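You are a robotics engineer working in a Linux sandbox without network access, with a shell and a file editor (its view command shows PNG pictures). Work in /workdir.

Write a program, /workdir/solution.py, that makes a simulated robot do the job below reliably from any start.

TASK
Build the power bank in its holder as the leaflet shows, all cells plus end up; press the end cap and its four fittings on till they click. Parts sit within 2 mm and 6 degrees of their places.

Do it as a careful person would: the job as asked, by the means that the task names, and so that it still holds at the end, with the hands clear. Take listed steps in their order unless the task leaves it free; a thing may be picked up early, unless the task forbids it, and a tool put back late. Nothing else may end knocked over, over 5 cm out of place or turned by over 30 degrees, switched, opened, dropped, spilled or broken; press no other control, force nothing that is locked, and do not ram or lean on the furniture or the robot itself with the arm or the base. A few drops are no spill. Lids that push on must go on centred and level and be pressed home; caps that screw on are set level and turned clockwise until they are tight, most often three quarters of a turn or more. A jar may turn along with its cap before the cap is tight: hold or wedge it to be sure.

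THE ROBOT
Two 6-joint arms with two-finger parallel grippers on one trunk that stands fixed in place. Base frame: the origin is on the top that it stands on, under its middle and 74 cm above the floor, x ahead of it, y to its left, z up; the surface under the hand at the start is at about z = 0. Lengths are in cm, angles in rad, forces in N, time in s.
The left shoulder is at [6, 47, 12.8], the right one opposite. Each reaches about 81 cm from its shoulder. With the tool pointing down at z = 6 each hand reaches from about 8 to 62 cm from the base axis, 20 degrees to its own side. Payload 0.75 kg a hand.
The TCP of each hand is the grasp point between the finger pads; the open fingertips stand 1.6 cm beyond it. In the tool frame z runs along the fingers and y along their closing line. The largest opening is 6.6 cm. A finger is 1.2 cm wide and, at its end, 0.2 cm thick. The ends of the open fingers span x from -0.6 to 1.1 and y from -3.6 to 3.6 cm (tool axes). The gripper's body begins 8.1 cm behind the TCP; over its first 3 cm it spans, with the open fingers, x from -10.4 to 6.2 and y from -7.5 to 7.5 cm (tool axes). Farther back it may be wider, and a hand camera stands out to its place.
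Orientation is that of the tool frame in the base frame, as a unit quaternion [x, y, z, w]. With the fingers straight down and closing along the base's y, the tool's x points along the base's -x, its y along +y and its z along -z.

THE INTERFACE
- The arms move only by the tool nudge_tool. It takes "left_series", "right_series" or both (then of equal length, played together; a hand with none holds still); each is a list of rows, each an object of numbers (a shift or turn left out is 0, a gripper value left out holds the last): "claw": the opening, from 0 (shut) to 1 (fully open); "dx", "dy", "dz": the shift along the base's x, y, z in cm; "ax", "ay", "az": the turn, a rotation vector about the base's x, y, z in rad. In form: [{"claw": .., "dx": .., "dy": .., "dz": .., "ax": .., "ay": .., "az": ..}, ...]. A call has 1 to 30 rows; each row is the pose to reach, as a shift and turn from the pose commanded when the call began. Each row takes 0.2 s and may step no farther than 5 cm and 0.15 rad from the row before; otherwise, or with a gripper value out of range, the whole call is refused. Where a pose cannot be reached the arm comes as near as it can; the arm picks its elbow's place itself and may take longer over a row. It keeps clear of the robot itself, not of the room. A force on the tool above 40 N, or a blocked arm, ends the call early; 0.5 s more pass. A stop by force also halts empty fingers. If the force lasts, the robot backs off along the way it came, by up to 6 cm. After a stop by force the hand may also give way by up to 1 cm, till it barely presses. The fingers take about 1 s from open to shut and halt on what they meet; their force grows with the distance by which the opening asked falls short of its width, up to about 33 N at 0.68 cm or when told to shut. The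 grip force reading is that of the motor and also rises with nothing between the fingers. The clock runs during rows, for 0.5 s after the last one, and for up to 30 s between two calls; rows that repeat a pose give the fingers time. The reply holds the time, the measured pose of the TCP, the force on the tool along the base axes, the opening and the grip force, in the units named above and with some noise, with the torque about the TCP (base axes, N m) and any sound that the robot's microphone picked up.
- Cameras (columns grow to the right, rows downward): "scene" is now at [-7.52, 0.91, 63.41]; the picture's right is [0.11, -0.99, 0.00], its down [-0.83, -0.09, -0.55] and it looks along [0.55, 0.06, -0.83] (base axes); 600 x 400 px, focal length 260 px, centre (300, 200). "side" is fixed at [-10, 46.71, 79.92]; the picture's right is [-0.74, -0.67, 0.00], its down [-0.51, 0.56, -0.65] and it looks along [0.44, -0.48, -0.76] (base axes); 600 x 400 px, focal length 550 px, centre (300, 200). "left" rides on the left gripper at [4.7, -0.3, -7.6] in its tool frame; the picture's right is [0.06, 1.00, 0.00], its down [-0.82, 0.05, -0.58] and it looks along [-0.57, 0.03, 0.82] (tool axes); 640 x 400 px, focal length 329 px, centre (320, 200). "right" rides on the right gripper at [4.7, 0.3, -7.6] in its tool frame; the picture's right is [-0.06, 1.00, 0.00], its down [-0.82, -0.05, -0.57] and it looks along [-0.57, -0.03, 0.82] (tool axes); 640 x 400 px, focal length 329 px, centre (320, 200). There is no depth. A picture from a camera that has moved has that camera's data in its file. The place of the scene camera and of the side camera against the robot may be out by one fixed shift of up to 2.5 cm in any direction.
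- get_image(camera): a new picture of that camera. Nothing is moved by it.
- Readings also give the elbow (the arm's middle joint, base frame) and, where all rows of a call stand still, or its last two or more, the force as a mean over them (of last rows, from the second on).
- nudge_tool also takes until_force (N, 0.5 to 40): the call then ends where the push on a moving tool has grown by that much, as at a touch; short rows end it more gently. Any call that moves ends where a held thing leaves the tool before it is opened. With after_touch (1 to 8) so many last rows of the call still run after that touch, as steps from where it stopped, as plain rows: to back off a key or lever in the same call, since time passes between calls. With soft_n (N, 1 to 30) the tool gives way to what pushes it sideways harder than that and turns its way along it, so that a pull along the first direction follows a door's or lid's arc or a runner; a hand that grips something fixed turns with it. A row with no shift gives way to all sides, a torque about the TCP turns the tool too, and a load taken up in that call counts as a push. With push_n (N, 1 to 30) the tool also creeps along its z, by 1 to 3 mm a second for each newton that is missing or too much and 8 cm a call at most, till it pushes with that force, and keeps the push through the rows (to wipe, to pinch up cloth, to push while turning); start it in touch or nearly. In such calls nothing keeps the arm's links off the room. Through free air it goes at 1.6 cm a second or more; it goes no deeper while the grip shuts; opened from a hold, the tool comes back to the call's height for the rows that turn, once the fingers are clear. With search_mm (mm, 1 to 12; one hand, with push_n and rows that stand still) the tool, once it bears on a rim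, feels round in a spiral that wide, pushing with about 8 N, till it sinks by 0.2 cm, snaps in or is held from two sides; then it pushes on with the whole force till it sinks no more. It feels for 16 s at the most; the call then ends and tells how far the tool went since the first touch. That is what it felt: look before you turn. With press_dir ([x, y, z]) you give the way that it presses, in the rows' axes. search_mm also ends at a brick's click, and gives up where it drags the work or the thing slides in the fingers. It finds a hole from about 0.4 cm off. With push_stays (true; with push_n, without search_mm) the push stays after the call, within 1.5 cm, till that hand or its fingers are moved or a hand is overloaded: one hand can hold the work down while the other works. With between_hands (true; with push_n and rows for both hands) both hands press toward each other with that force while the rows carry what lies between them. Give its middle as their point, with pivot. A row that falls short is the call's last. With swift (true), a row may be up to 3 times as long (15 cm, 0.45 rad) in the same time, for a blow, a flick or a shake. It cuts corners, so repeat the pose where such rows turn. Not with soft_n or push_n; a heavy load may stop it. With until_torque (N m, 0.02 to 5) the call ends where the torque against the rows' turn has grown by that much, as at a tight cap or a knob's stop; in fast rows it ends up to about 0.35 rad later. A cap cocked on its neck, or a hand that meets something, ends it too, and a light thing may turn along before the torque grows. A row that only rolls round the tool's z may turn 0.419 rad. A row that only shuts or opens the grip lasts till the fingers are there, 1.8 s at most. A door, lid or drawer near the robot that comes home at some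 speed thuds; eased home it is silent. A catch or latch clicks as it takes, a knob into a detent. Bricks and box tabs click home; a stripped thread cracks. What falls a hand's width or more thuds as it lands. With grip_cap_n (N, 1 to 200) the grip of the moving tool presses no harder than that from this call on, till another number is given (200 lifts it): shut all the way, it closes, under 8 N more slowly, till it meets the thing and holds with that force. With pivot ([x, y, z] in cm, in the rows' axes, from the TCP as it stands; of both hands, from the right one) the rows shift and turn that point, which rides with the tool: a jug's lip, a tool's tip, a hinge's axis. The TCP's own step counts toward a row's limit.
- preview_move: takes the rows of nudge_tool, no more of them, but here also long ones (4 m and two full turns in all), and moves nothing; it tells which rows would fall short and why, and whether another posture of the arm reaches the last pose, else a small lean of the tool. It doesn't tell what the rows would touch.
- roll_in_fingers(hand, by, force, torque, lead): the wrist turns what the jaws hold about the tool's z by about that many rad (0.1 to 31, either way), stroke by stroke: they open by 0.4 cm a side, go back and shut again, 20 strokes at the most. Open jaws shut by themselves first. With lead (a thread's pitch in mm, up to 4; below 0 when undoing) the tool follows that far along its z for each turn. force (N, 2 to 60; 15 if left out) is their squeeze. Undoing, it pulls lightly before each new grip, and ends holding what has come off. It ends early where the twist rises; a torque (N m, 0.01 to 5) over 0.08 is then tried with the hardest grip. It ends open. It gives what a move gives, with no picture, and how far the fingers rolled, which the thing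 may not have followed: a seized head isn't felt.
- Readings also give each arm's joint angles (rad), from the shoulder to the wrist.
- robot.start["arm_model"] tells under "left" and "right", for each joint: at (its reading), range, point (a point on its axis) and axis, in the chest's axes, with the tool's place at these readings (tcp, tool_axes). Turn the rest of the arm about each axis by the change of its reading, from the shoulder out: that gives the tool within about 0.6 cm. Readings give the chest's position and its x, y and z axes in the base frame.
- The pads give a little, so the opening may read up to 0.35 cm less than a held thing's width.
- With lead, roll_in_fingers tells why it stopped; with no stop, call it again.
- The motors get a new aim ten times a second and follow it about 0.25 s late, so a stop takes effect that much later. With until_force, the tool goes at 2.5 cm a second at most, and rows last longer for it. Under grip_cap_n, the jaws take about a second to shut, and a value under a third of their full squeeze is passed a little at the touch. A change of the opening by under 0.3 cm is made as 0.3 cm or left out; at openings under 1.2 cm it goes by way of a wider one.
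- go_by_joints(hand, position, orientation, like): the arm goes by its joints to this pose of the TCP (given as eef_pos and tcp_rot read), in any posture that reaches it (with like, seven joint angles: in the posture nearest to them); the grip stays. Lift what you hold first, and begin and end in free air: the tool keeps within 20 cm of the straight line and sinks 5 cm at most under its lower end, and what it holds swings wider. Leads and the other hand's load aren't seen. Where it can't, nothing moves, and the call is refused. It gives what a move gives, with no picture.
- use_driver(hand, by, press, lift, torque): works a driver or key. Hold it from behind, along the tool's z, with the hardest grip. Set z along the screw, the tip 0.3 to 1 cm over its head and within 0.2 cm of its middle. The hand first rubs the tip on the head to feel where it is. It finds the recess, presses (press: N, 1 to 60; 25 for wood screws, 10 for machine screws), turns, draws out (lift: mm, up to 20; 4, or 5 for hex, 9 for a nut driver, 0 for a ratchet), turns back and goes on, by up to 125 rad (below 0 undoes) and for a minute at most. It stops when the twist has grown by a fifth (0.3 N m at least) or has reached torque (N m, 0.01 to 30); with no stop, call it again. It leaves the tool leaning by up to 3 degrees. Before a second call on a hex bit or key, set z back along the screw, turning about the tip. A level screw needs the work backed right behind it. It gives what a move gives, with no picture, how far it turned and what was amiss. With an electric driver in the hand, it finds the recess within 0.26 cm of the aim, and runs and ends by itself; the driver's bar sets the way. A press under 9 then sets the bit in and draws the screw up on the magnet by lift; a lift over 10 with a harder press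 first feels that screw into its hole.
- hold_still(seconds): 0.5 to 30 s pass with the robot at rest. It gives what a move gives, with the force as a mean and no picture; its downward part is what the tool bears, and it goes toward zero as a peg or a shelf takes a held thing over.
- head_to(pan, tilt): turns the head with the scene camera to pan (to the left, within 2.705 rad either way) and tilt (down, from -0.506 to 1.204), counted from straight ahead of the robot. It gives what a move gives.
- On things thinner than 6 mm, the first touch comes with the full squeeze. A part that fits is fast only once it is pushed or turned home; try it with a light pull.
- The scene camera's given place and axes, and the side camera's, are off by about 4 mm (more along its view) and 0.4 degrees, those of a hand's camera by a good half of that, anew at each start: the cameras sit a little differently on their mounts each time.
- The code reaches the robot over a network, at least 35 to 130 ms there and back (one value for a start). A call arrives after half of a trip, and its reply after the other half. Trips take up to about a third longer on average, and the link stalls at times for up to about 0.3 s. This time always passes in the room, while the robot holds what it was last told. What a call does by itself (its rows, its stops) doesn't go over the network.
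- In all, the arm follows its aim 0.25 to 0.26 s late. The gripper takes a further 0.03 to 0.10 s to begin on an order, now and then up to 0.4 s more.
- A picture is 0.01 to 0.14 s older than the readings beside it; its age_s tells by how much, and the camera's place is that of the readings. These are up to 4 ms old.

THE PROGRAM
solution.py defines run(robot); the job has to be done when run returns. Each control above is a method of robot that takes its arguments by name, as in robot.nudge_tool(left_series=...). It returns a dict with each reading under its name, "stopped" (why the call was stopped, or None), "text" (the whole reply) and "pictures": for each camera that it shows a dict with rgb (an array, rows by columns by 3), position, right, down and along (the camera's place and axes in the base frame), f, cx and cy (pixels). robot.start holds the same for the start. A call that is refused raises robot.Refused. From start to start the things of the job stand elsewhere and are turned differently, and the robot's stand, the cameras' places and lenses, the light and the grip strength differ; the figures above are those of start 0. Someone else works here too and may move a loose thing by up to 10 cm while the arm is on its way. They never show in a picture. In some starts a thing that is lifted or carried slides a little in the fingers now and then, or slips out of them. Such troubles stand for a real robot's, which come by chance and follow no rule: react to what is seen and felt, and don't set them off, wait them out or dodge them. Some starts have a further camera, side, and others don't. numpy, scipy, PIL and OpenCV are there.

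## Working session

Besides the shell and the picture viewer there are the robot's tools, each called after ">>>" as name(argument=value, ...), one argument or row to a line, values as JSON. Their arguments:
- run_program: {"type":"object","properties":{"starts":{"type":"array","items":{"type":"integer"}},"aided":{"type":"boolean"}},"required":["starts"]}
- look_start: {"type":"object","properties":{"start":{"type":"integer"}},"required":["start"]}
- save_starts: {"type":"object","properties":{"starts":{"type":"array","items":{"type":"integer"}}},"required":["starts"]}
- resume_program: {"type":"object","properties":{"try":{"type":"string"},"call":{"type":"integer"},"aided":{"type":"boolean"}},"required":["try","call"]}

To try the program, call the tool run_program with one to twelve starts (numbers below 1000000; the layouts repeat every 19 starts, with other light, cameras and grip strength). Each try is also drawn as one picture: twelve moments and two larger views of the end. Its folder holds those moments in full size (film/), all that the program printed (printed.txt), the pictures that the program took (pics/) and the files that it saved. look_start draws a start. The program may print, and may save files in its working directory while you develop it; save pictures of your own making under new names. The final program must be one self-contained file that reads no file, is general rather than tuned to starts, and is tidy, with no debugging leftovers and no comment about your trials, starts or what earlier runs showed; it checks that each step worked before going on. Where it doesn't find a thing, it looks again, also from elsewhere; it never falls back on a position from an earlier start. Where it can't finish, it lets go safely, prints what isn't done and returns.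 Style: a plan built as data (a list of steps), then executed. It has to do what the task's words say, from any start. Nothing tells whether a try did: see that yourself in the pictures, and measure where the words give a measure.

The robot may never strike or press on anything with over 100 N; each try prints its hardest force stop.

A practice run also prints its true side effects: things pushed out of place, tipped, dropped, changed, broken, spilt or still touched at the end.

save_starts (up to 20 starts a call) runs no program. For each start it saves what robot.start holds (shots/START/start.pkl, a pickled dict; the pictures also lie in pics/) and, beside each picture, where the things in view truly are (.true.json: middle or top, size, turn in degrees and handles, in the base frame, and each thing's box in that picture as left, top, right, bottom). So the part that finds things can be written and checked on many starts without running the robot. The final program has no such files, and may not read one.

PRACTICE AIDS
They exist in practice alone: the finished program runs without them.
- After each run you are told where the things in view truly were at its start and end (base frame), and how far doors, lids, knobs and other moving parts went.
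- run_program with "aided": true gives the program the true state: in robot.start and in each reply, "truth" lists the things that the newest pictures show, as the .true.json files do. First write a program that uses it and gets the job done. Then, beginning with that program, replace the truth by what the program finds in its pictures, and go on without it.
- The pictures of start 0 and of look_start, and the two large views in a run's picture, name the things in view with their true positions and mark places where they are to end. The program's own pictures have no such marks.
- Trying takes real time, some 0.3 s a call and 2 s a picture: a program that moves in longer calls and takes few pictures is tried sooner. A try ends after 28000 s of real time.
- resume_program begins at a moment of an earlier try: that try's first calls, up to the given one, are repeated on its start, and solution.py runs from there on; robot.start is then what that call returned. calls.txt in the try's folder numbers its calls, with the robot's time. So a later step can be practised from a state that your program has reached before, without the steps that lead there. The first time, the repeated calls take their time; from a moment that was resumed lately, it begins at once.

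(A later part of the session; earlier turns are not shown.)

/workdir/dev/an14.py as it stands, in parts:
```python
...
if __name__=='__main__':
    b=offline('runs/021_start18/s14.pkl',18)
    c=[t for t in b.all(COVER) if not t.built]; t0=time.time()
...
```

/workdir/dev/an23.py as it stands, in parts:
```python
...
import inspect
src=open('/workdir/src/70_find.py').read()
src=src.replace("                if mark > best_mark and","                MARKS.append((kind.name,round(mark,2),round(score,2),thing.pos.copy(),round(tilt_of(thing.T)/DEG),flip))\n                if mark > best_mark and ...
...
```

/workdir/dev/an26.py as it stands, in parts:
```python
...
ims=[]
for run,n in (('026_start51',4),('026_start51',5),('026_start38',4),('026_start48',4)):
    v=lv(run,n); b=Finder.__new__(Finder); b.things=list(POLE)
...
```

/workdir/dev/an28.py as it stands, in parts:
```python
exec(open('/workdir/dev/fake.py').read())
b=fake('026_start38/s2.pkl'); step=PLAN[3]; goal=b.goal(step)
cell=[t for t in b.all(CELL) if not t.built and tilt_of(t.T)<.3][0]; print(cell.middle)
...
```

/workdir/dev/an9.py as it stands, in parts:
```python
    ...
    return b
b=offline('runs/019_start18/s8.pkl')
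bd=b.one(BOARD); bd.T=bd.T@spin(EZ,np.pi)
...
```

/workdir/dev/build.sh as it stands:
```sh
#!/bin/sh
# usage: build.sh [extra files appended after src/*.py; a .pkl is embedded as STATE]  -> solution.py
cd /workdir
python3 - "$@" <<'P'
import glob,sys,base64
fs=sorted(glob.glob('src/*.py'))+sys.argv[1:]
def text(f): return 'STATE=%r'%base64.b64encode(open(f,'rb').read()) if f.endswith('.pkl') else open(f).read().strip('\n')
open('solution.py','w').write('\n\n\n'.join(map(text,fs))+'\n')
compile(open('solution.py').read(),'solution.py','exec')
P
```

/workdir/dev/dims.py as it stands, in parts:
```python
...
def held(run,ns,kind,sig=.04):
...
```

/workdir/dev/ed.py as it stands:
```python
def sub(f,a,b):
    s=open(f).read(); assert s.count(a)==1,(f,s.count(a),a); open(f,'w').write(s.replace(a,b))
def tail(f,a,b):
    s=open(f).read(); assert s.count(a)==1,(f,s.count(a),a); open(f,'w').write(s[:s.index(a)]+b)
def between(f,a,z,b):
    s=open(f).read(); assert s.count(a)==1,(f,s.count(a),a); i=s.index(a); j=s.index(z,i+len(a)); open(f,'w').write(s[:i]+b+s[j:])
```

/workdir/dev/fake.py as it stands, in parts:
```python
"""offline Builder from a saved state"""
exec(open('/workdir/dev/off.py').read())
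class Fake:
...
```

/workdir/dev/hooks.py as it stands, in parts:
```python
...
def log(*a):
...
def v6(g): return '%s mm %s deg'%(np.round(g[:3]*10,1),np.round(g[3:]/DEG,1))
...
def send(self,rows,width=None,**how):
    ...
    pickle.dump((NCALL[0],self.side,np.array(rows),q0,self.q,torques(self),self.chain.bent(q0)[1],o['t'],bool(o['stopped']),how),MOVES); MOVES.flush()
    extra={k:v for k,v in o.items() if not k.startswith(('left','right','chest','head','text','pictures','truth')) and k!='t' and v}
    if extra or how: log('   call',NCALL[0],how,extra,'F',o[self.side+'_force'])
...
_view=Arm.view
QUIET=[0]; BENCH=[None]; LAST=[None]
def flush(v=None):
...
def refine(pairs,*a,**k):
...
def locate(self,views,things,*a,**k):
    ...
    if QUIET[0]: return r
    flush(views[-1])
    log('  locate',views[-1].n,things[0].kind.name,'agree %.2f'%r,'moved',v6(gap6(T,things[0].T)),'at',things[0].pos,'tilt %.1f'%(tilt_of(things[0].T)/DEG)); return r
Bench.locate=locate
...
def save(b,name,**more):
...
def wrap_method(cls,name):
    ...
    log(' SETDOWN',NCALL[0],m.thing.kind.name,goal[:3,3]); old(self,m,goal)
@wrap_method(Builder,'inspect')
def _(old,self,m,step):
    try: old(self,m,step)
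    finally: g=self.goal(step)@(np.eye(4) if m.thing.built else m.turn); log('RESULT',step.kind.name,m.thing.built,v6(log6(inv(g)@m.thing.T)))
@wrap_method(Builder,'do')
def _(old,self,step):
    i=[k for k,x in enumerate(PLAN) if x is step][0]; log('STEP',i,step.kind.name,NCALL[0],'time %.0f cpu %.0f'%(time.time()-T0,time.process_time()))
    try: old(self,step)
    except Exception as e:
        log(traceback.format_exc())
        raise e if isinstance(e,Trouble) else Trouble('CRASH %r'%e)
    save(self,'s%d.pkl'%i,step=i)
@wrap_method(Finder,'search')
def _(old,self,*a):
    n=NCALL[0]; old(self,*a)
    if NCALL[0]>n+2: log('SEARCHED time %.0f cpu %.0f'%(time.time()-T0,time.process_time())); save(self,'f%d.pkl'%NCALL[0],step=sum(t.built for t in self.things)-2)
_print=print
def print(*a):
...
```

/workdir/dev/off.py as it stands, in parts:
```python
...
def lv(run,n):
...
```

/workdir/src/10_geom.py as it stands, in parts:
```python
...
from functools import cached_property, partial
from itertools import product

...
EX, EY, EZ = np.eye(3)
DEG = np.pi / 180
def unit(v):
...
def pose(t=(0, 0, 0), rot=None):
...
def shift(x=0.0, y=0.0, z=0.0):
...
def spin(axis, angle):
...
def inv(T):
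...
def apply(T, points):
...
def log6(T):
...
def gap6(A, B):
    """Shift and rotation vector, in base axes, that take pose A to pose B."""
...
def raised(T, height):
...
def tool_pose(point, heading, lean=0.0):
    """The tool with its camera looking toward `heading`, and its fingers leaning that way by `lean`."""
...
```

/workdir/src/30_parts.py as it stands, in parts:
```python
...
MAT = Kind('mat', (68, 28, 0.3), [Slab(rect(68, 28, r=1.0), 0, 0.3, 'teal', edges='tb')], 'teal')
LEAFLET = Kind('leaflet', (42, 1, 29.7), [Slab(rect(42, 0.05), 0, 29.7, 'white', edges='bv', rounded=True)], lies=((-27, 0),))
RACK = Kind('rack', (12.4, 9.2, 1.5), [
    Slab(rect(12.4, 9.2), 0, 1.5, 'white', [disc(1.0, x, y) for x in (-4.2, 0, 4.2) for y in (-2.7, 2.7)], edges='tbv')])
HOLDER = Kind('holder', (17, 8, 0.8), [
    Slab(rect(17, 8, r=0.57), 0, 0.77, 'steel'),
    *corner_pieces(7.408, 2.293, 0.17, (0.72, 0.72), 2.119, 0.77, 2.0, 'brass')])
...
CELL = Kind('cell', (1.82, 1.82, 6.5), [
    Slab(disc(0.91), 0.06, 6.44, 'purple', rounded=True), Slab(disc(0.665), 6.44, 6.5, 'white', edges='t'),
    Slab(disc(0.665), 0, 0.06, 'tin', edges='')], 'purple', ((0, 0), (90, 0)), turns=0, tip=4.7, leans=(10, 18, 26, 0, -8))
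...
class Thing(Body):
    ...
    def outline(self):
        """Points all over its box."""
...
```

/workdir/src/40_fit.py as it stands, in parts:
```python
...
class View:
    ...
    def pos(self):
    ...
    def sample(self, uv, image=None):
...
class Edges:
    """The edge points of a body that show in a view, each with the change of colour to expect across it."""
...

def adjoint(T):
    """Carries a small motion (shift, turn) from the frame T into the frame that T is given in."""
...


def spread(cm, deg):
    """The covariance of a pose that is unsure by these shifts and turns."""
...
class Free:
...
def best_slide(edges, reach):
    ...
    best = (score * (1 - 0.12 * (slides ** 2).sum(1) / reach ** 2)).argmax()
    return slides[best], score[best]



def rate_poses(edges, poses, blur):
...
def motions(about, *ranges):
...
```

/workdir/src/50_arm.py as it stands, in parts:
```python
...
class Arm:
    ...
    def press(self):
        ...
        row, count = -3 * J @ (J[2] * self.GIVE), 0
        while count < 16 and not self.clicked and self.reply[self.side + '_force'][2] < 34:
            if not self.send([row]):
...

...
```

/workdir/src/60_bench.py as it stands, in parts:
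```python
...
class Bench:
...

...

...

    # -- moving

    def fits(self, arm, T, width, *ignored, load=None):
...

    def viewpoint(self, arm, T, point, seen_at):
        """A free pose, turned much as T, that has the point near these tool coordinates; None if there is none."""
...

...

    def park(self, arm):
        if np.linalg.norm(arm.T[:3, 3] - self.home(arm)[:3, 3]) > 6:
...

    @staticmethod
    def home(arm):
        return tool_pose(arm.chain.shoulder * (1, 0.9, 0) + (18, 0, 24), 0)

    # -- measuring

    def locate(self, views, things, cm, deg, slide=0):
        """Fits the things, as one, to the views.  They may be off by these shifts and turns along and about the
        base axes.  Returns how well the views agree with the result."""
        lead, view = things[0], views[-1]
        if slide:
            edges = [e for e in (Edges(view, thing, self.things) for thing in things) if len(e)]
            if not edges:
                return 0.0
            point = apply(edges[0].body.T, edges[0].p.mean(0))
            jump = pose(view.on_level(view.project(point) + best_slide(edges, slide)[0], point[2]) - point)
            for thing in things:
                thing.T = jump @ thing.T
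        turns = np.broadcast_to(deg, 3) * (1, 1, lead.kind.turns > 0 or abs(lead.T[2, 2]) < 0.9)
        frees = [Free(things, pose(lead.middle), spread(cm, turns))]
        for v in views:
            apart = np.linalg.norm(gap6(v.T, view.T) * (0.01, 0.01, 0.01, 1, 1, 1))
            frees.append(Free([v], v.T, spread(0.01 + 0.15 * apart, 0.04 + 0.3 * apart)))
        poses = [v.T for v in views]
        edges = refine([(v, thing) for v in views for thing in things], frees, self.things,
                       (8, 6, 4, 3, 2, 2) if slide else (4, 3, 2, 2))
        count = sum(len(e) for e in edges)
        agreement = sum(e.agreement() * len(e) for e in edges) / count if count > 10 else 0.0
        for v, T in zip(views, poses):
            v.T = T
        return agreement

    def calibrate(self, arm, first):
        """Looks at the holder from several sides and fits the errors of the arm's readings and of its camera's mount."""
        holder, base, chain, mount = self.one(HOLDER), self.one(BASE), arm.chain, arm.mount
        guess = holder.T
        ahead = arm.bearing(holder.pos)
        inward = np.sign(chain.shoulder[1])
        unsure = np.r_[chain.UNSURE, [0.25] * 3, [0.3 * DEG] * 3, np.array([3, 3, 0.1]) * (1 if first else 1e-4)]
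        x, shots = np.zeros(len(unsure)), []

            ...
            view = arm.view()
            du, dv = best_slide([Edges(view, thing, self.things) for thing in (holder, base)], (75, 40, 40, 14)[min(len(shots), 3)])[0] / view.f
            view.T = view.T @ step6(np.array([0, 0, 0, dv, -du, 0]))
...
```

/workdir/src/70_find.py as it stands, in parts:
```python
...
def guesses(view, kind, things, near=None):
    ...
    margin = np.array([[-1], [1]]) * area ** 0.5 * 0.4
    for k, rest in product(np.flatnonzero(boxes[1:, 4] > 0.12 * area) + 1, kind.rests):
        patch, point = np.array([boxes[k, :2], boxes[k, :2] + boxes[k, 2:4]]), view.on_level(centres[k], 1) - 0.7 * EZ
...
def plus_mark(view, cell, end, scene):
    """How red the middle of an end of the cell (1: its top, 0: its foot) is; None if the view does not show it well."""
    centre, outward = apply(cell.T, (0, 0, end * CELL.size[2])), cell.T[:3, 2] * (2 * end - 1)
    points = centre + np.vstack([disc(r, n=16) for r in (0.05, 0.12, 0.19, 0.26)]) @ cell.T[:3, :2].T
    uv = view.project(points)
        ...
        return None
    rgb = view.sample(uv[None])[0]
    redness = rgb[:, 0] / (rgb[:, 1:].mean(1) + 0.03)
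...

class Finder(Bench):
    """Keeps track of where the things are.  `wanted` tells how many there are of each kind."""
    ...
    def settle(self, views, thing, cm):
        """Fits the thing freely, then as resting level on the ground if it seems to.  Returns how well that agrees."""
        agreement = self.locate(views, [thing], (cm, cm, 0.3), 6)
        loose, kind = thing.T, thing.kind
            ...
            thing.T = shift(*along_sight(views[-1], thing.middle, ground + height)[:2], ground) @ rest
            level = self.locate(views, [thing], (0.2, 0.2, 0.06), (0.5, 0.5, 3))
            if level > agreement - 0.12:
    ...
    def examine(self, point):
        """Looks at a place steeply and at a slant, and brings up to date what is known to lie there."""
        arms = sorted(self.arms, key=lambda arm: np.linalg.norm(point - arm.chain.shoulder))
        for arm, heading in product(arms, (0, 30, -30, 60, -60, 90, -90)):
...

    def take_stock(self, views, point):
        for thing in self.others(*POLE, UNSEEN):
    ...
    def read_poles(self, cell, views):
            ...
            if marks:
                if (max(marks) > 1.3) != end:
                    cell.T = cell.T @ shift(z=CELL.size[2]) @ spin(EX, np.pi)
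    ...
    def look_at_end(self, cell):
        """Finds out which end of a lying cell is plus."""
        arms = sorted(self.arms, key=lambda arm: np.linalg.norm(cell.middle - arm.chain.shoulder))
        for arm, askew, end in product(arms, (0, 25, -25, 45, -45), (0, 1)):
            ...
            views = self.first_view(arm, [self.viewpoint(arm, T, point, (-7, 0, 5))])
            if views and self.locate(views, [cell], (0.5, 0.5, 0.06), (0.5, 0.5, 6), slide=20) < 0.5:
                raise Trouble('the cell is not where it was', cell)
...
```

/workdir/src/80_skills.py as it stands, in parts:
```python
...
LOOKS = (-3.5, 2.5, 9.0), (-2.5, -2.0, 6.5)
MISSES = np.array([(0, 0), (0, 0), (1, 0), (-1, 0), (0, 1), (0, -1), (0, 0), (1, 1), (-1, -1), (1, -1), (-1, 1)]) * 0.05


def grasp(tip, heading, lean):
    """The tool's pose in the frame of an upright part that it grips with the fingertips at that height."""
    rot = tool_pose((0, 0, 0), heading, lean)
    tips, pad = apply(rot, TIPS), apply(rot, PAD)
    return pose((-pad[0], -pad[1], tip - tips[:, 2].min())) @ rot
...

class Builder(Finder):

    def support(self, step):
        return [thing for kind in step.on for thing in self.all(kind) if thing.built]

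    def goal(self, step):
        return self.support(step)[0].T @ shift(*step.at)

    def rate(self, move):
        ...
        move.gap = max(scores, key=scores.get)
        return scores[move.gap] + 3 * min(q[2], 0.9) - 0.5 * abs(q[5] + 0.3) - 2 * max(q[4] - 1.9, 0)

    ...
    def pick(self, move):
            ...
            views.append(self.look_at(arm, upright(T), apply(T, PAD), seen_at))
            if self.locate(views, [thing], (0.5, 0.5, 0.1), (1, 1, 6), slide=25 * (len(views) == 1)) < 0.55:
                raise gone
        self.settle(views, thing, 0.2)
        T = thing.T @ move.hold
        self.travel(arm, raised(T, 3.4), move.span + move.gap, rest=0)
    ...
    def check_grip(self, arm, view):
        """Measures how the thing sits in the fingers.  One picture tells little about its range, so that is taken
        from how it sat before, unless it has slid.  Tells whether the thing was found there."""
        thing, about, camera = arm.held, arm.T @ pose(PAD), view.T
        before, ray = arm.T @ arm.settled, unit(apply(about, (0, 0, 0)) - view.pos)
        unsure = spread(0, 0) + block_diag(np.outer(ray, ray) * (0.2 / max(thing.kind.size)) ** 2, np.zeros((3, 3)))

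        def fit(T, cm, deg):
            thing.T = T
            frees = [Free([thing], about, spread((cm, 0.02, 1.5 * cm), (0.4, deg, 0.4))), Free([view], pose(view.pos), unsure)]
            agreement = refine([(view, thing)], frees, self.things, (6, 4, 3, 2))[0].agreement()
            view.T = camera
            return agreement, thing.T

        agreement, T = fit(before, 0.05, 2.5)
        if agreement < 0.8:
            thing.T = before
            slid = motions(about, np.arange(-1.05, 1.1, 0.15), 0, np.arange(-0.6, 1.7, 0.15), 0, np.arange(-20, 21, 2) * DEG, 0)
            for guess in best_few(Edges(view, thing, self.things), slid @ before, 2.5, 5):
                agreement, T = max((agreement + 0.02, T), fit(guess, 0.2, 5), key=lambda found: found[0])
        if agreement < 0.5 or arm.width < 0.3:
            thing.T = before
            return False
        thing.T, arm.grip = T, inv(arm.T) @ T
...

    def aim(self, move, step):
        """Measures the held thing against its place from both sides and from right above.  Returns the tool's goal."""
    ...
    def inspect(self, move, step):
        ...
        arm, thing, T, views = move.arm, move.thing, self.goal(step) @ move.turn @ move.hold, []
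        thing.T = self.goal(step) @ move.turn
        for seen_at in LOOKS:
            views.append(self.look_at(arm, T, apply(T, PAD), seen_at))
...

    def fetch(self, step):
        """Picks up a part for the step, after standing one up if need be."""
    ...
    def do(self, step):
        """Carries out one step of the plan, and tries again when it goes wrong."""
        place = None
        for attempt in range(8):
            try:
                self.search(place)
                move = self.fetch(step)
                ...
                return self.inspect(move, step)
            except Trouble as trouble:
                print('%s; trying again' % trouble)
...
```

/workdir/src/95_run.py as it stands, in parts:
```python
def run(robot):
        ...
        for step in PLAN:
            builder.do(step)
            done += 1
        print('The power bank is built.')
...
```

```bash
cd /workdir && cat > /tmp/e1.py <<'E'
import sys; sys.path.insert(0,'/workdir/dev')
from ed import *
f='src/10_geom.py'
sub(f,'from itertools import product','from itertools import islice, product')
f='src/50_arm.py'
sub(f,"self.reply[self.side + '_force'][2] < 34:","np.linalg.norm(self.reply[self.side + '_force']) < 35:")
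f='src/60_bench.py'
between(f,'    def viewpoint(self','    def park(self','''    def viewpoints(self, arm, T, point, seen_at, swings=(0, 30, -30, 60, -60, 90, -90)):
        """Free poses, turned much as T, that have the point near these tool coordinates; the likest first."""
        outward = np.cross(unit((point - arm.chain.shoulder) * (1, 1, 0)), EZ)
        for swing, side, farther, lean in product(swings, (1, 0), (0, 2, 4, 7), (0, 8, -8, 16, -16, 25, -25)):
            rot = spin(outward, lean * DEG) @ spin(EZ, swing * DEG) @ T
            look = facing(rot, point, np.multiply(seen_at, (1, side, 1)) + (-0.5 * farther, 0, farther))
            if self.fits(arm, look, arm.full) > 1.0:
                yield look

    def first_view(self, arm, looks):
        """A list with a picture from the first of these poses that the open hand can get to."""
        for look in islice(looks, 5):
            with suppress(NoWay):
                self.travel(arm, look, arm.full)
                return [arm.view()]
        return []

    def look_at(self, arm, T, point, seen_at):
        """A picture of the point, taken with the hand open and turned much as T."""
        for view in self.first_view(arm, self.viewpoints(arm, T, point, seen_at)):
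            return view
        raise NoWay('the %s hand cannot get a view' % arm.side)

''')
sub(f,'''    def locate(self, views, things, cm, deg, slide=0):
        """Fits the things, as one, to the views.  They may be off by these shifts and turns along and about the
        base axes.  Returns how well the views agree with the result."""''','''    def locate(self, views, things, cm, deg, slide=0):
        """Fits the things, as one, to the views.  They may be off by these shifts and turns along and about the
        base axes, and by `slide` pixels in the last view.  Returns how well each view agrees with the result."""''')
sub(f,'''            if not edges:
                return 0.0
''','''            if not edges:
                return np.zeros(len(views))
''')
between(f,'        count = sum(len(e) for e in edges)','    def calibrate','''        marks = np.array([(e.agreement() * len(e), len(e)) for e in edges]).reshape(len(views), -1, 2).sum(1)
        for v, T in zip(views, poses):
            v.T = T
        return marks[:, 0] / np.maximum(marks[:, 1], 16)

    def track(self, views, view, things, cm, deg):
        """Adds the view to the list and fits the things to it, unless it does not show them near their places."""
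        before = [thing.T for thing in things]
        best, poses = 0.45, before
        for slide in (0, 10, 30):
            for thing, T in zip(things, before):
                thing.T = T
            agreement = self.locate([*views, view], things, cm, deg, slide)
            mark = (agreement[-1] + agreement.min()) / 2 - slide / 200
            if mark > best:
                best, poses = mark, [thing.T for thing in things]
            if best > 0.75:
                break
        for thing, T in zip(things, poses):
            thing.T = T
        views += [view] * (poses is not before)

''')
f='src/70_find.py'
sub(f,'boxes[1:, 4] > 0.12 * area','boxes[1:, 4] > min(0.12 * area, 400)')
sub(f,'''"""How red the middle of an end of the cell (1: its top, 0: its foot) is; None if the view does not show it well."""''',
'''"""How much darker and redder than its surround the middle of an end of the cell (1: top, 0: foot) is.
    None if the view does not show that end well."""''')
sub(f,'(0.05, 0.12, 0.19, 0.26)','(0.04, 0.09, 0.14, 0.19, 0.33, 0.4)')
between(f,'    rgb = view.sample(uv[None])[0]','class Finder','''    red, green, _ = view.sample(uv[None])[0].T + 0.03
    inner, outer = np.split(red / green ** 2, [64])
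    return np.percentile(inner, 95) / np.median(outer)


''')
sub(f,'max(marks) > 1.3','max(marks) > 1.7')
sub(f,'agreement = self.locate(views, [thing], (cm, cm, 0.3), 6)','agreement = self.locate(views, [thing], (cm, cm, 0.3), 6).mean()')
sub(f,'level = self.locate(views, [thing], (0.2, 0.2, 0.06), (0.5, 0.5, 3))','level = self.locate(views, [thing], (0.2, 0.2, 0.06), (0.5, 0.5, 3)).mean()')
E
sed -n 1,5p /tmp/e1.py >/dev/null
```

```text
(no output)
```

```bash
cd /workdir && cat > /tmp/e1.py <<'E'
import sys; sys.path.insert(0,'/workdir/dev')
from ed import *
f='src/10_geom.py'
sub(f,'from itertools import product','from itertools import islice, product')
f='src/40_fit.py'
sub(f,'''def adjoint(T):''','''def pooled(edges):
    """The agreement of all these edges together; none if they are too few to tell."""
    count = sum(map(len, edges))
    return sum(e.agreement() * len(e) for e in edges) / count if count > 10 else 0.0


def adjoint(T):''')
sub(f,'''    return slides[best], score[best]


''','''    return slides[best]

''')
f='src/50_arm.py'
sub(f,"self.reply[self.side + '_force'][2] < 34:","np.linalg.norm(self.reply[self.side + '_force']) < 35:")
f='src/60_bench.py'
between(f,'    def viewpoint(self','    def park(self','''    def viewpoints(self, arm, T, point, seen_at, swings=(0, 30, -30, 60, -60, 90, -90)):
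        """Free poses, turned much as T, that have the point near these tool coordinates; the likest first."""
        outward = np.cross(unit((point - arm.chain.shoulder) * (1, 1, 0)), EZ)
        for swing, side, farther, lean in product(swings, (1, 0), (0, 2, 4, 7), (0, 8, -8, 16, -16, 25, -25)):
            rot = spin(outward, lean * DEG) @ spin(EZ, swing * DEG) @ T
            look = facing(rot, point, np.multiply(seen_at, (1, side, 1)) + (-0.5 * farther, 0, farther))
            if self.fits(arm, look, arm.full) > 1.0:
                yield look

    def first_view(self, arm, looks):
        """A list with a picture from the first of these poses that the open hand can get to."""
        for look in islice(looks, 5):
            with suppress(NoWay):
                self.travel(arm, look, arm.full)
                return [arm.view()]
        return []

    def look_at(self, arm, T, point, seen_at):
        """A picture of the point, taken with the hand open and turned much as T."""
        for view in self.first_view(arm, self.viewpoints(arm, T, point, seen_at)):
            return view
        raise NoWay('the %s hand cannot get a view' % arm.side)

''')
sub(f,'best_slide(edges, slide)[0], point[2])','best_slide(edges, slide), point[2])')
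sub(f,'[min(len(shots), 3)])[0] / view.f','[min(len(shots), 3)]) / view.f')
between(f,'        edges = refine([(v, thing) for v in views','    def calibrate','''        agreement = pooled(refine(list(product(views, things)), frees, self.things, (8, 6, 4, 3, 2, 2) if slide else (4, 3, 2, 2)))
        for v, T in zip(views, poses):
            v.T = T
        return agreement

    def track(self, views, view, things, cm, deg):
        """Adds the view to the list and fits the things to it, if it shows them near their places."""
        before = [thing.T for thing in things]
        best, poses = 0.45, before
        for slide in (0, 10, 30):
            for thing, T in zip(things, before):
                thing.T = T
            overall = self.locate([*views, view], things, cm, deg, slide)
            mark = min(overall, pooled([Edges(view, thing, self.things) for thing in things])) - slide / 300
            if mark > best:
                best, poses = mark, [thing.T for thing in things]
            if best > 0.72:
                break
        for thing, T in zip(things, poses):
            thing.T = T
        views += [view] * (poses is not before)

''')
f='src/70_find.py'
sub(f,'boxes[1:, 4] > 0.12 * area','boxes[1:, 4] > min(0.12 * area, 400)')
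sub(f,'''"""How red the middle of an end of the cell (1: its top, 0: its foot) is; None if the view does not show it well."""''',
'''"""How much darker and redder than its surround the middle of an end of the cell (1: top, 0: foot) is.
    None if the view does not show that end well."""''')
sub(f,'(0.05, 0.12, 0.19, 0.26)','(0.04, 0.09, 0.14, 0.19, 0.33, 0.4)')
between(f,'    rgb = view.sample(uv[None])[0]','class Finder','''    red, green, _ = view.sample(uv[None])[0].T + 0.03
    inner, outer = np.split(red / green ** 2, [64])
    return np.percentile(inner, 95) / np.median(outer)


''')
sub(f,'max(marks) > 1.3','max(marks) > 1.7')
between(f,'        arms = sorted(self.arms, key=lambda arm: np.linalg.norm(point - arm.chain.shoulder))','    def take_stock','''        for swings, arm in product(((0, 30, -30), (60, -60, 90, -90)), self.nearest(point)):
            T = tool_pose(point, arm.bearing(point))
            looks = [list(islice(self.viewpoints(arm, T, point, at, swings), 5)) for at in ((-12, -1.5, 11), (-2, 1.5, 12))]
            views = [view for look in looks for view in self.first_view(arm, look)] if all(looks) else []
            if len(views) == 2:
                return self.take_stock(views, point)

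''')
between(f,'        arms = sorted(self.arms, key=lambda arm: np.linalg.norm(cell.middle','            if views and self.locate','''        for arm, askew, end in product(self.nearest(cell.middle), (0, 25, -25, 45, -45), (0, 1)):
            point, inward = apply(cell.T, (0, 0, end * CELL.size[2])), cell.T[:3, 2] * (1 - 2 * end)
            T = tool_pose(point, np.arctan2(inward[1], inward[0]))
            views = self.first_view(arm, self.viewpoints(arm, T, point, (-7, 0, 5), [askew]))
''')
sub('src/60_bench.py','''    # -- moving
''','''    def nearest(self, point):
        return sorted(self.arms, key=lambda arm: np.linalg.norm(point - arm.chain.shoulder))

    # -- moving
''')

f='src/80_skills.py'
between(f,'MISSES = ','\n\n\ndef grasp','''MISSES = 0.06 * np.array([(0, 0), (0, 0), (0, 0), (1, 0), (-1, 0), (0, 1), (0, -1),
                          (2, 0), (-2, 0), (1, 1.5), (-1, -1.5), (1, -1.5), (-1, 1.5)])''')
sub(f,'''class Builder(Finder):

''','''class Builder(Finder):
    """Carries out the steps.  The more `tries` of a step have failed, the more its choices are left to chance."""

    def __init__(self, robot, wanted):
        super().__init__(robot, wanted)
        self.carried, self.tries, self.chance = None, 0, np.random.default_rng(0)

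''')
sub(f,'''        return scores[move.gap] + 3 * min(q[2], 0.9) - 0.5 * abs(q[5] + 0.3) - 2 * max(q[4] - 1.9, 0)''',
'''        comfort = 3 * min(q[2], 0.9) - 0.5 * abs(q[5] + 0.3) - 2 * max(q[4] - 1.9, 0)
        return scores[move.gap] + comfort + self.chance.normal() * 0.3 * max(self.tries - 1, 0)''')
sub(f,'''            if self.locate(views, [thing], (0.5, 0.5, 0.1), (1, 1, 6), slide=25 * (len(views) == 1)) < 0.55:
                raise gone
        self.settle(views, thing, 0.2)
''','''            if self.locate(views, [thing], (0.5, 0.5, 0.1), (1, 1, 6), slide=25 * (len(views) == 1)) < 0.5:
                raise gone
        if self.settle(views, thing, 0.2) < (0.75 if len(thing.kind.lies) > 2 and not self.tries else 0.5):
            raise gone
''')
between(f,'''        before, ray = arm.T @ arm.settled''','''        if agreement < 0.5 or arm.width''','''        before, ray = arm.T @ arm.settled, unit(apply(about, (0, 0, 0)) - view.pos)
        unsure = spread(0, 0) + block_diag(np.outer(ray, ray) * (0.4 / thing.kind.size[0]) ** 2, np.zeros((3, 3)))

        def fit(T, cm, deg):
            thing.T, slide = T, Free([thing], T @ inv(before) @ about, spread(cm, (0.4, deg, 0.4)))
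            slide.x = log6(inv(about) @ slide.about)
            agreement = refine([(view, thing)], [slide, Free([view], pose(view.pos), unsure)], self.things, (6, 4, 3, 2))[0].agreement()
            view.T = camera
            return agreement, thing.T, np.linalg.norm(slide.x[:3])

        agreement, T, slid = fit(before, (0.05, 0.02, 0.07), 2.5)
        if slid > 0.08:
            agreement, T, _ = fit(T, (0.08, 0.02, 0.3), 3)
        if agreement < 0.75:
            thing.T = before
            slides = motions(about, np.arange(-1.05, 1.1, 0.15), 0, np.arange(-0.6, 1.7, 0.15), 0, np.arange(-20, 21, 2) * DEG, 0)
            fits = [fit(guess, (0.12, 0.02, 0.4), 5) for guess in best_few(Edges(view, thing, self.things), slides @ before, 2.5, 5)]
            agreement, T, _ = max([(agreement + 0.08, T, 0), *fits], key=lambda found: found[0])
''')
sub(f,'''        """Measures how the thing sits in the fingers.  One picture tells little about its range, so that is taken
        from how it sat before, unless it has slid.  Tells whether the thing was found there."""''','''        """Measures how the thing sits in the fingers.  One picture tells little about its range, so it is taken to
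        sit as before or to have slid mostly downward.  Tells whether the thing was found there."""''')
between(f,'    def aim(self','    @staticmethod\n    def release','''    @staticmethod
    def correct_range(arm, lower):
        """Takes the held thing to be that much lower than it was thought, on the same line of sight."""
        ray = arm.held.middle - apply(arm.T, arm.mount[:3, 3])
        arm.held.T = pose(ray * lower / -ray[2]) @ arm.held.T
        arm.grip = arm.settled = inv(arm.T) @ arm.held.T

    def aim(self, move, step):
        """Measures the held thing against its place from both sides and from right above.  Returns the tool's goal."""
        arm, support, views = move.arm, self.support(step), []
        top = max(t.pos[2] + t.kind.size[2] for t in self.things if t.built)
        clear = max(top - self.goal(step)[2, 3] + 1.2, step.depth + 2.0)
        aside = 3.2 + 0.025 * step.kind.size[0] * step.kind.size[2]

        def measure():
            self.track(views, self.watch_grip(arm), support, (0.1, 0.1, 0.04), (0.05, 0.05, 0.4))

        for back, side in ((4.0, aside), (2.0, -aside)):
            T = move.tool_for(self.goal(step))
            options = [raised(pose(unit(T[:3, 0] * (1, 1, 0)) * (back + more) + T[:3, 1] * side * part) @ T, clear)
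                       for more, part in ((0, 1), (2, 1), (2, 0.6))]
            T = next((T for T in options if self.fits(arm, T, arm.width, load=apply(arm.grip, arm.held.outline())) > 0.8), None)
            if T is not None:
                self.travel(arm, T)
                measure()
        T = move.tool_for(self.goal(step) @ shift(x=step.beside))
        self.travel(arm, raised(T, clear), rest=0)
        arm.follow(arm.line(raised(T, step.depth + 2.0), 0.7), rest=1)
        measure()
        if not views:
            raise Trouble('the place for the %s cannot be seen' % step.kind.name)
        return move.tool_for(self.goal(step))

    def insert(self, move, step):
        """Brings the held thing down to its seat, again and again if it lands on the rim."""
        arm, kind = move.arm, step.kind
        for miss in MISSES:
            T = pose(self.goal(step)[:3, :2] @ miss) @ self.aim(move, step)
            foot, arm.clicked = arm.grip[:3, 3], False
            self.lower(arm, raised(T, step.depth), foot, (1.4, 1.0, 0.7, 0.45, 0.2), 0.06, 0.25, kind.size[0] / 2 * (kind.turns > 0))
            height, owed = self.sink(arm, T, foot, step.depth)
            seated = arm.clicked or height < min(0.6 * step.depth, 2.5 * step.play)
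            if step.click and seated:
                arm.press()
            arm.send([(0, 0, owed, 0, 0, 0)])
            if seated:
                return
            if kind.size[0] < 3 and abs(height - step.depth) < 0.5:
                self.correct_range(arm, 0.7 * (height - step.depth + 0.03))
            arm.follow(arm.line(raised(T, step.depth + 2.2), 0.6))
        raise Trouble('the %s does not go in' % kind.name)

    def push_home(self, move, step):
        """Presses with the fingertips on top of a part that sits in its place."""
        arm, size = move.arm, step.kind.size
        heading = np.arctan2(-move.hold[0, 1], move.hold[1, 1])
        T = move.thing.T @ grasp(size[2] - 0.1, heading, 0)
        if arm.chain.posture(raised(T, 2.5)) is None:
            T = move.thing.T @ grasp(size[2] - 0.1, heading, np.arccos(-move.hold[2, 2]))
        self.travel(arm, raised(T, 2.5), max(size[1] - 1.2, 0))
        self.lower(arm, T, PAD, (1.6, 1.1, 0.6), 0.12, 0.25, 0)
        owed = self.sink(arm, T, PAD, 0)[1]
        arm.press()
        arm.send([(0, 0, owed, 0, 0, 0)])
        arm.follow(arm.line(raised(T, 3.0), 0.8))

''')
between(f,'''        thing.T = self.goal(step) @ move.turn
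        for seen_at in LOOKS''','    def fetch','''        thing.T, support = self.goal(step) @ move.turn, self.support(step)
        for seen_at in LOOKS:
            view = self.look_at(arm, T, apply(T, PAD), seen_at)
            self.track(views, view, [thing, *support], 0.1, (0.05, 0.05, 0.4))
            agreement = self.locate(views or [view], [thing], 0.2, 3)
        self.locate(views or [view], support, 0.05, (0.05, 0.05, 0.3))
        goal = self.goal(step) @ move.turn
        off = np.linalg.norm(thing.middle - apply(goal, (0, 0, thing.kind.size[2] / 2)))
        right = agreement > 0.55 and off < step.play and np.linalg.norm(gap6(goal, thing.T)[3:]) < 3.5 * DEG
        if not (right or step.click and arm.clicked):
            raise Trouble('the %s does not sit right' % thing.kind.name, None if agreement > 0.55 else thing)
        thing.T = goal

''')
between(f,'''        for attempt in range(8):
            try:
                self.search''','''            except Trouble as trouble:''','''        for self.tries in range(8):
            try:
                self.search(place)
                move = self.fetch(step)
                self.insert(move, step)
                self.release(move, 0.8)
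                self.inspect(move, step)
                for _ in range(3):
                    if step.click and not move.arm.clicked:
                        self.push_home(move, step)
                        self.inspect(move, step)
                move.thing.T, move.thing.built = self.goal(step), True
                return move.arm.clicked or not step.click
''')
sub(f,'''"""Carries out one step of the plan, and tries again when it goes wrong."""''','''"""Carries out one step of the plan, and tries again when it goes wrong.  Tells whether a click that was
        due has been heard."""''')
f='src/95_run.py'
sub(f,'''            builder.do(step)
''','''            if not builder.do(step):
                print('The %s sits in its place, but it has not been heard to click.' % step.kind.name)
''')
f='dev/hooks.py'
between(f,"@wrap_method(Builder,'inspect')","@wrap_method(Builder,'do')",'''@wrap_method(Builder,'inspect')
def _(old,self,m,step):
    ok=False
    try: old(self,m,step); ok=True
    finally: log('RESULT',step.kind.name,ok,v6(log6(inv(self.goal(step)@m.turn)@LASTPOSE[id(m.thing)])) if id(m.thing) in LASTPOSE else '')
@wrap_method(Builder,'push_home')
def _(old,self,m,step):
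    log(' PUSHHOME',NCALL[0]); old(self,m,step)
@wrap_method(Builder,'correct_range')
def _(old,arm,lower):
    log('  RANGE %.2f'%lower); old(arm,lower)
@wrap_method(Bench,'track')
def _(old,self,views,view,*a):
    old(self,views,view,*a)
    if view not in views: log('  UNUSED',view.n)
''')
sub(f,"    flush(views[-1])\n","    flush(views[-1]); LASTPOSE[id(things[0])]=things[0].T\n")
sub(f,"QUIET=[0];","LASTPOSE={}; QUIET=[0];")
sub(f,"    try: old(self,step)\n","    try: r=old(self,step)\n")
sub(f,"    save(self,'s%d.pkl'%i,step=i)","    save(self,'s%d.pkl'%i,step=i); return r")
sub(f,"and k!='t' and v}","and k!='t' and not k.startswith('stops') and v}")
E
python3 /tmp/e1.py && grep -n 'best_slide\|viewpoint(' src/*.py dev/hooks.py && dev/build.sh dev/hooks.py && cat > dev/an29.py <<'E'
exec(open('/workdir/dev/off.py').read())
import re
# replay check_grip on logged views
class A: pass
for run,ns in (('026_start26',[194,196,241,673,909,1091]),('026_start37',[283,1036]),('026_start39',[139,229,258,1078,1134]),('026_start48',[306,385,466,1404]),('021_start18',[798]),('019_start18',[532])):
    for n in ns:
        try: v=lv(run,n)
        except Exception as e: print(run,n,repr(e)); continue
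        b=Builder.__new__(Builder); b.things=v.things; a=A(); a.T=v.tool; a.held=v.held; a.grip=a.settled=g=inv(v.tool)@v.held.T; a.width=v.d['width']
        r=b.check_grip(a,v); print(run,n,v.held.kind.name,r,'%.2f'%Edges(v,v.held,v.things).agreement(),v6(gap6(np.eye(4),pose(-PAD)@a.grip@inv(g)@pose(PAD))))
for run in ('026_start51','026_start38','026_start48','026_start39','026_start37','026_start26'):
    v=lv(run,4); b=Finder.__new__(Finder); b.things=list(POLE); print(run,[(b.identify([v],k),b.things[-1].middle) for k in (MAT,LEAFLET,HOLDER,RACK)])
E
python3 dev/an29.py
```

```text
src/40_fit.py:210:def best_slide(edges, reach):
src/60_bench.py:91:            jump = pose(view.on_level(view.project(point) + best_slide(edges, slide), point[2]) - point)
src/60_bench.py:150:            du, dv = best_slide([Edges(view, thing, self.things) for thing in (holder, base)], (75, 40, 40, 14)[min(len(shots), 3)]) / view.f
026_start26 194 cell True 0.77 [-0.3 -0.  -0.2] mm [-0.3  0.7  0.1] deg
026_start26 196 cell True 0.05 [ 1.2 -0.1 -0.5] mm [ 0.  -2.2  0. ] deg
026_start26 241 cell True 0.47 [-1.1 -0.1 -2.2] mm [ 0.1  3.6 -0. ] deg
026_start26 673 board True 0.85 [-0.1  0.   2.4] mm [ 0.  -2.3 -0.4] deg
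026_start26 909 red button True 1.00 [0.5 0.  3.1] mm [ 0.   0.5 -0. ] deg
026_start26 1091 yellow lens True 0.80 [ 0.   0.  -0.1] mm [-0.  0. -0.] deg
026_start37 283 cell True 0.36 [ 1.2 -0.1 -1.2] mm [-0.  -2.4 -0. ] deg
026_start37 1036 yellow lens True 0.83 [ 0.1 -0.   0. ] mm [0.  0.2 0. ] deg
026_start39 139 cell True 0.89 [1.2 0.1 6.4] mm [-0.1 -3.8  0. ] deg
026_start39 229 cell True 0.76 [-0.1  0.  -0. ] mm [-0.  -0.2  0. ] deg
026_start39 258 cell True 0.75 [-0.1 -0.  -0. ] mm [ 0.   0.1 -0. ] deg
026_start39 1078 port cover True 0.80 [ 0.  -0.1 -1.2] mm [ 0.  -0.5 -0.1] deg
026_start39 1134 port cover False 0.25 [-0.  0. -0.] mm [0. 0. 0.] deg
026_start48 306 cell True 0.51 [ 0.2 -0.1 -0. ] mm [ 0.  -1.3 -0. ] deg
026_start48 385 cell True 0.58 [ 0.2 -0.1 -0. ] mm [-0. -1. -0.] deg
026_start48 466 cell True 0.47 [ 0.3 -0.1 -0. ] mm [-0.1 -1.4 -0. ] deg
026_start48 1404 contact strip True 0.92 [-0.6  0.1  1.4] mm [-0.  -0.7 -0. ] deg
021_start18 798 red button True 1.00 [ 0.2 -0.   0.2] mm [0.  0.1 0. ] deg
019_start18 532 contact strip True 1.00 [-0.6  0.1  2. ] mm [ 0.  -1.4 -0.3] deg
026_start51 [(True, array([35.59, -2.42,  0.45])), (True, array([60.65, -8.64, 13.54])), (True, array([30.61, -2.72,  0.7 ])), (True, array([29.57, 14.73,  1.05]))]
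026_start38 [(True, array([35.03, -3.06,  0.45])), (True, array([59.32, -4.44, 13.54])), (True, array([29.79, -3.11,  0.7 ])), (True, array([28.99, 14.54,  1.05]))]
026_start48 [(True, array([23.94, -2.3 ,  0.45])), (True, array([47.61, -8.13, 13.54])), (True, array([18.46, -2.32,  0.7 ])), (True, array([17.64, 15.32,  1.05]))]
026_start39 [(True, array([33.97,  3.46,  0.45])), (True, array([58.8 ,  9.68, 13.54])), (True, array([28.69,  3.82,  0.7 ])), (True, array([27.66, 21.25,  1.05]))]
026_start37 [(True, array([33.36, -1.82,  0.45])), (True, array([56.92, -1.62, 13.54])), (True, array([28.21, -1.54,  0.7 ])), (True, array([27.35, 15.98,  1.05]))]
026_start26 [(True, array([34.95,  0.51,  0.45])), (True, array([ 59.57, -10.53,  13.54])), (True, array([29.76,  0.74,  0.7 ])), (True, array([28.9 , 18.23,  1.05]))]
```

```bash
cd /workdir && ls && ls src dev runs | head -120 && wc -l src/*.py solution.py && dev/build.sh dev/hooks.py && python3 -c "import ast;ast.parse(open('solution.py').read());print('ok')"
```

```text
dev
pics
runs
shots
solution.py
src
start0
v
dev:
an1.py
an10.py
an11.py
an12.py
an13.py
an14.py
an15.py
an16.py
an17.py
an18.py
an19.py
an2.py
an20.py
an21.py
an22.py
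an23.py
an26.py
an27.py
an28.py
an29.py
an3.py
an4.py
an5.py
an6.py
an7.py
an8.py
an9.py
base0.py
build.sh
bundle.py
cal1.py
cal2.py
cal3.py
cal4.py
cal5.py
dims.py
ed.py
fake.py
fing.py
fing2.py
hooks.py
kin0.py
off.py
ov.py
parts_D.py
plot.py
poses0.pkl
rect.py
sets.pkl
sheet.py
slides.py
vis.py
x_col2.py
x_collect.py
x_lib.py
x_r.py
x_servo.py
x_servo2.py
x_t1.py

runs:
002_start7
003_start7
004_start0
005_start0
006_start0
007_start0
008_start0
009_start0
010_start0
011_start0
011_start1
011_start2
012_start0
013_start3
014_start1
014_start2
015_start2
016_start9
017_start9
018_start18
018_start7
019_start18
020_start18
021_start18
022_start18
023_start18
024_start18
025_start19
025_start20
025_start23
025_start24
025_start25
025_start29
025_start31
025_start32
025_start33
026_start26
026_start37
026_start38
026_start39
026_start48
026_start51

src:
10_geom.py
20_solid.py
30_parts.py
40_fit.py
45_hand.py
50_arm.py
55_space.py
60_bench.py
70_find.py
80_skills.py
90_plan.py
95_run.py
   112 src/10_geom.py
   110 src/20_solid.py
   119 src/30_parts.py
   259 src/40_fit.py
    48 src/45_hand.py
   229 src/50_arm.py
    69 src/55_space.py
   164 src/60_bench.py
   298 src/70_find.py
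   388 src/80_skills.py
    25 src/90_plan.py
    14 src/95_run.py
  2019 solution.py
  3854 total
ok
```

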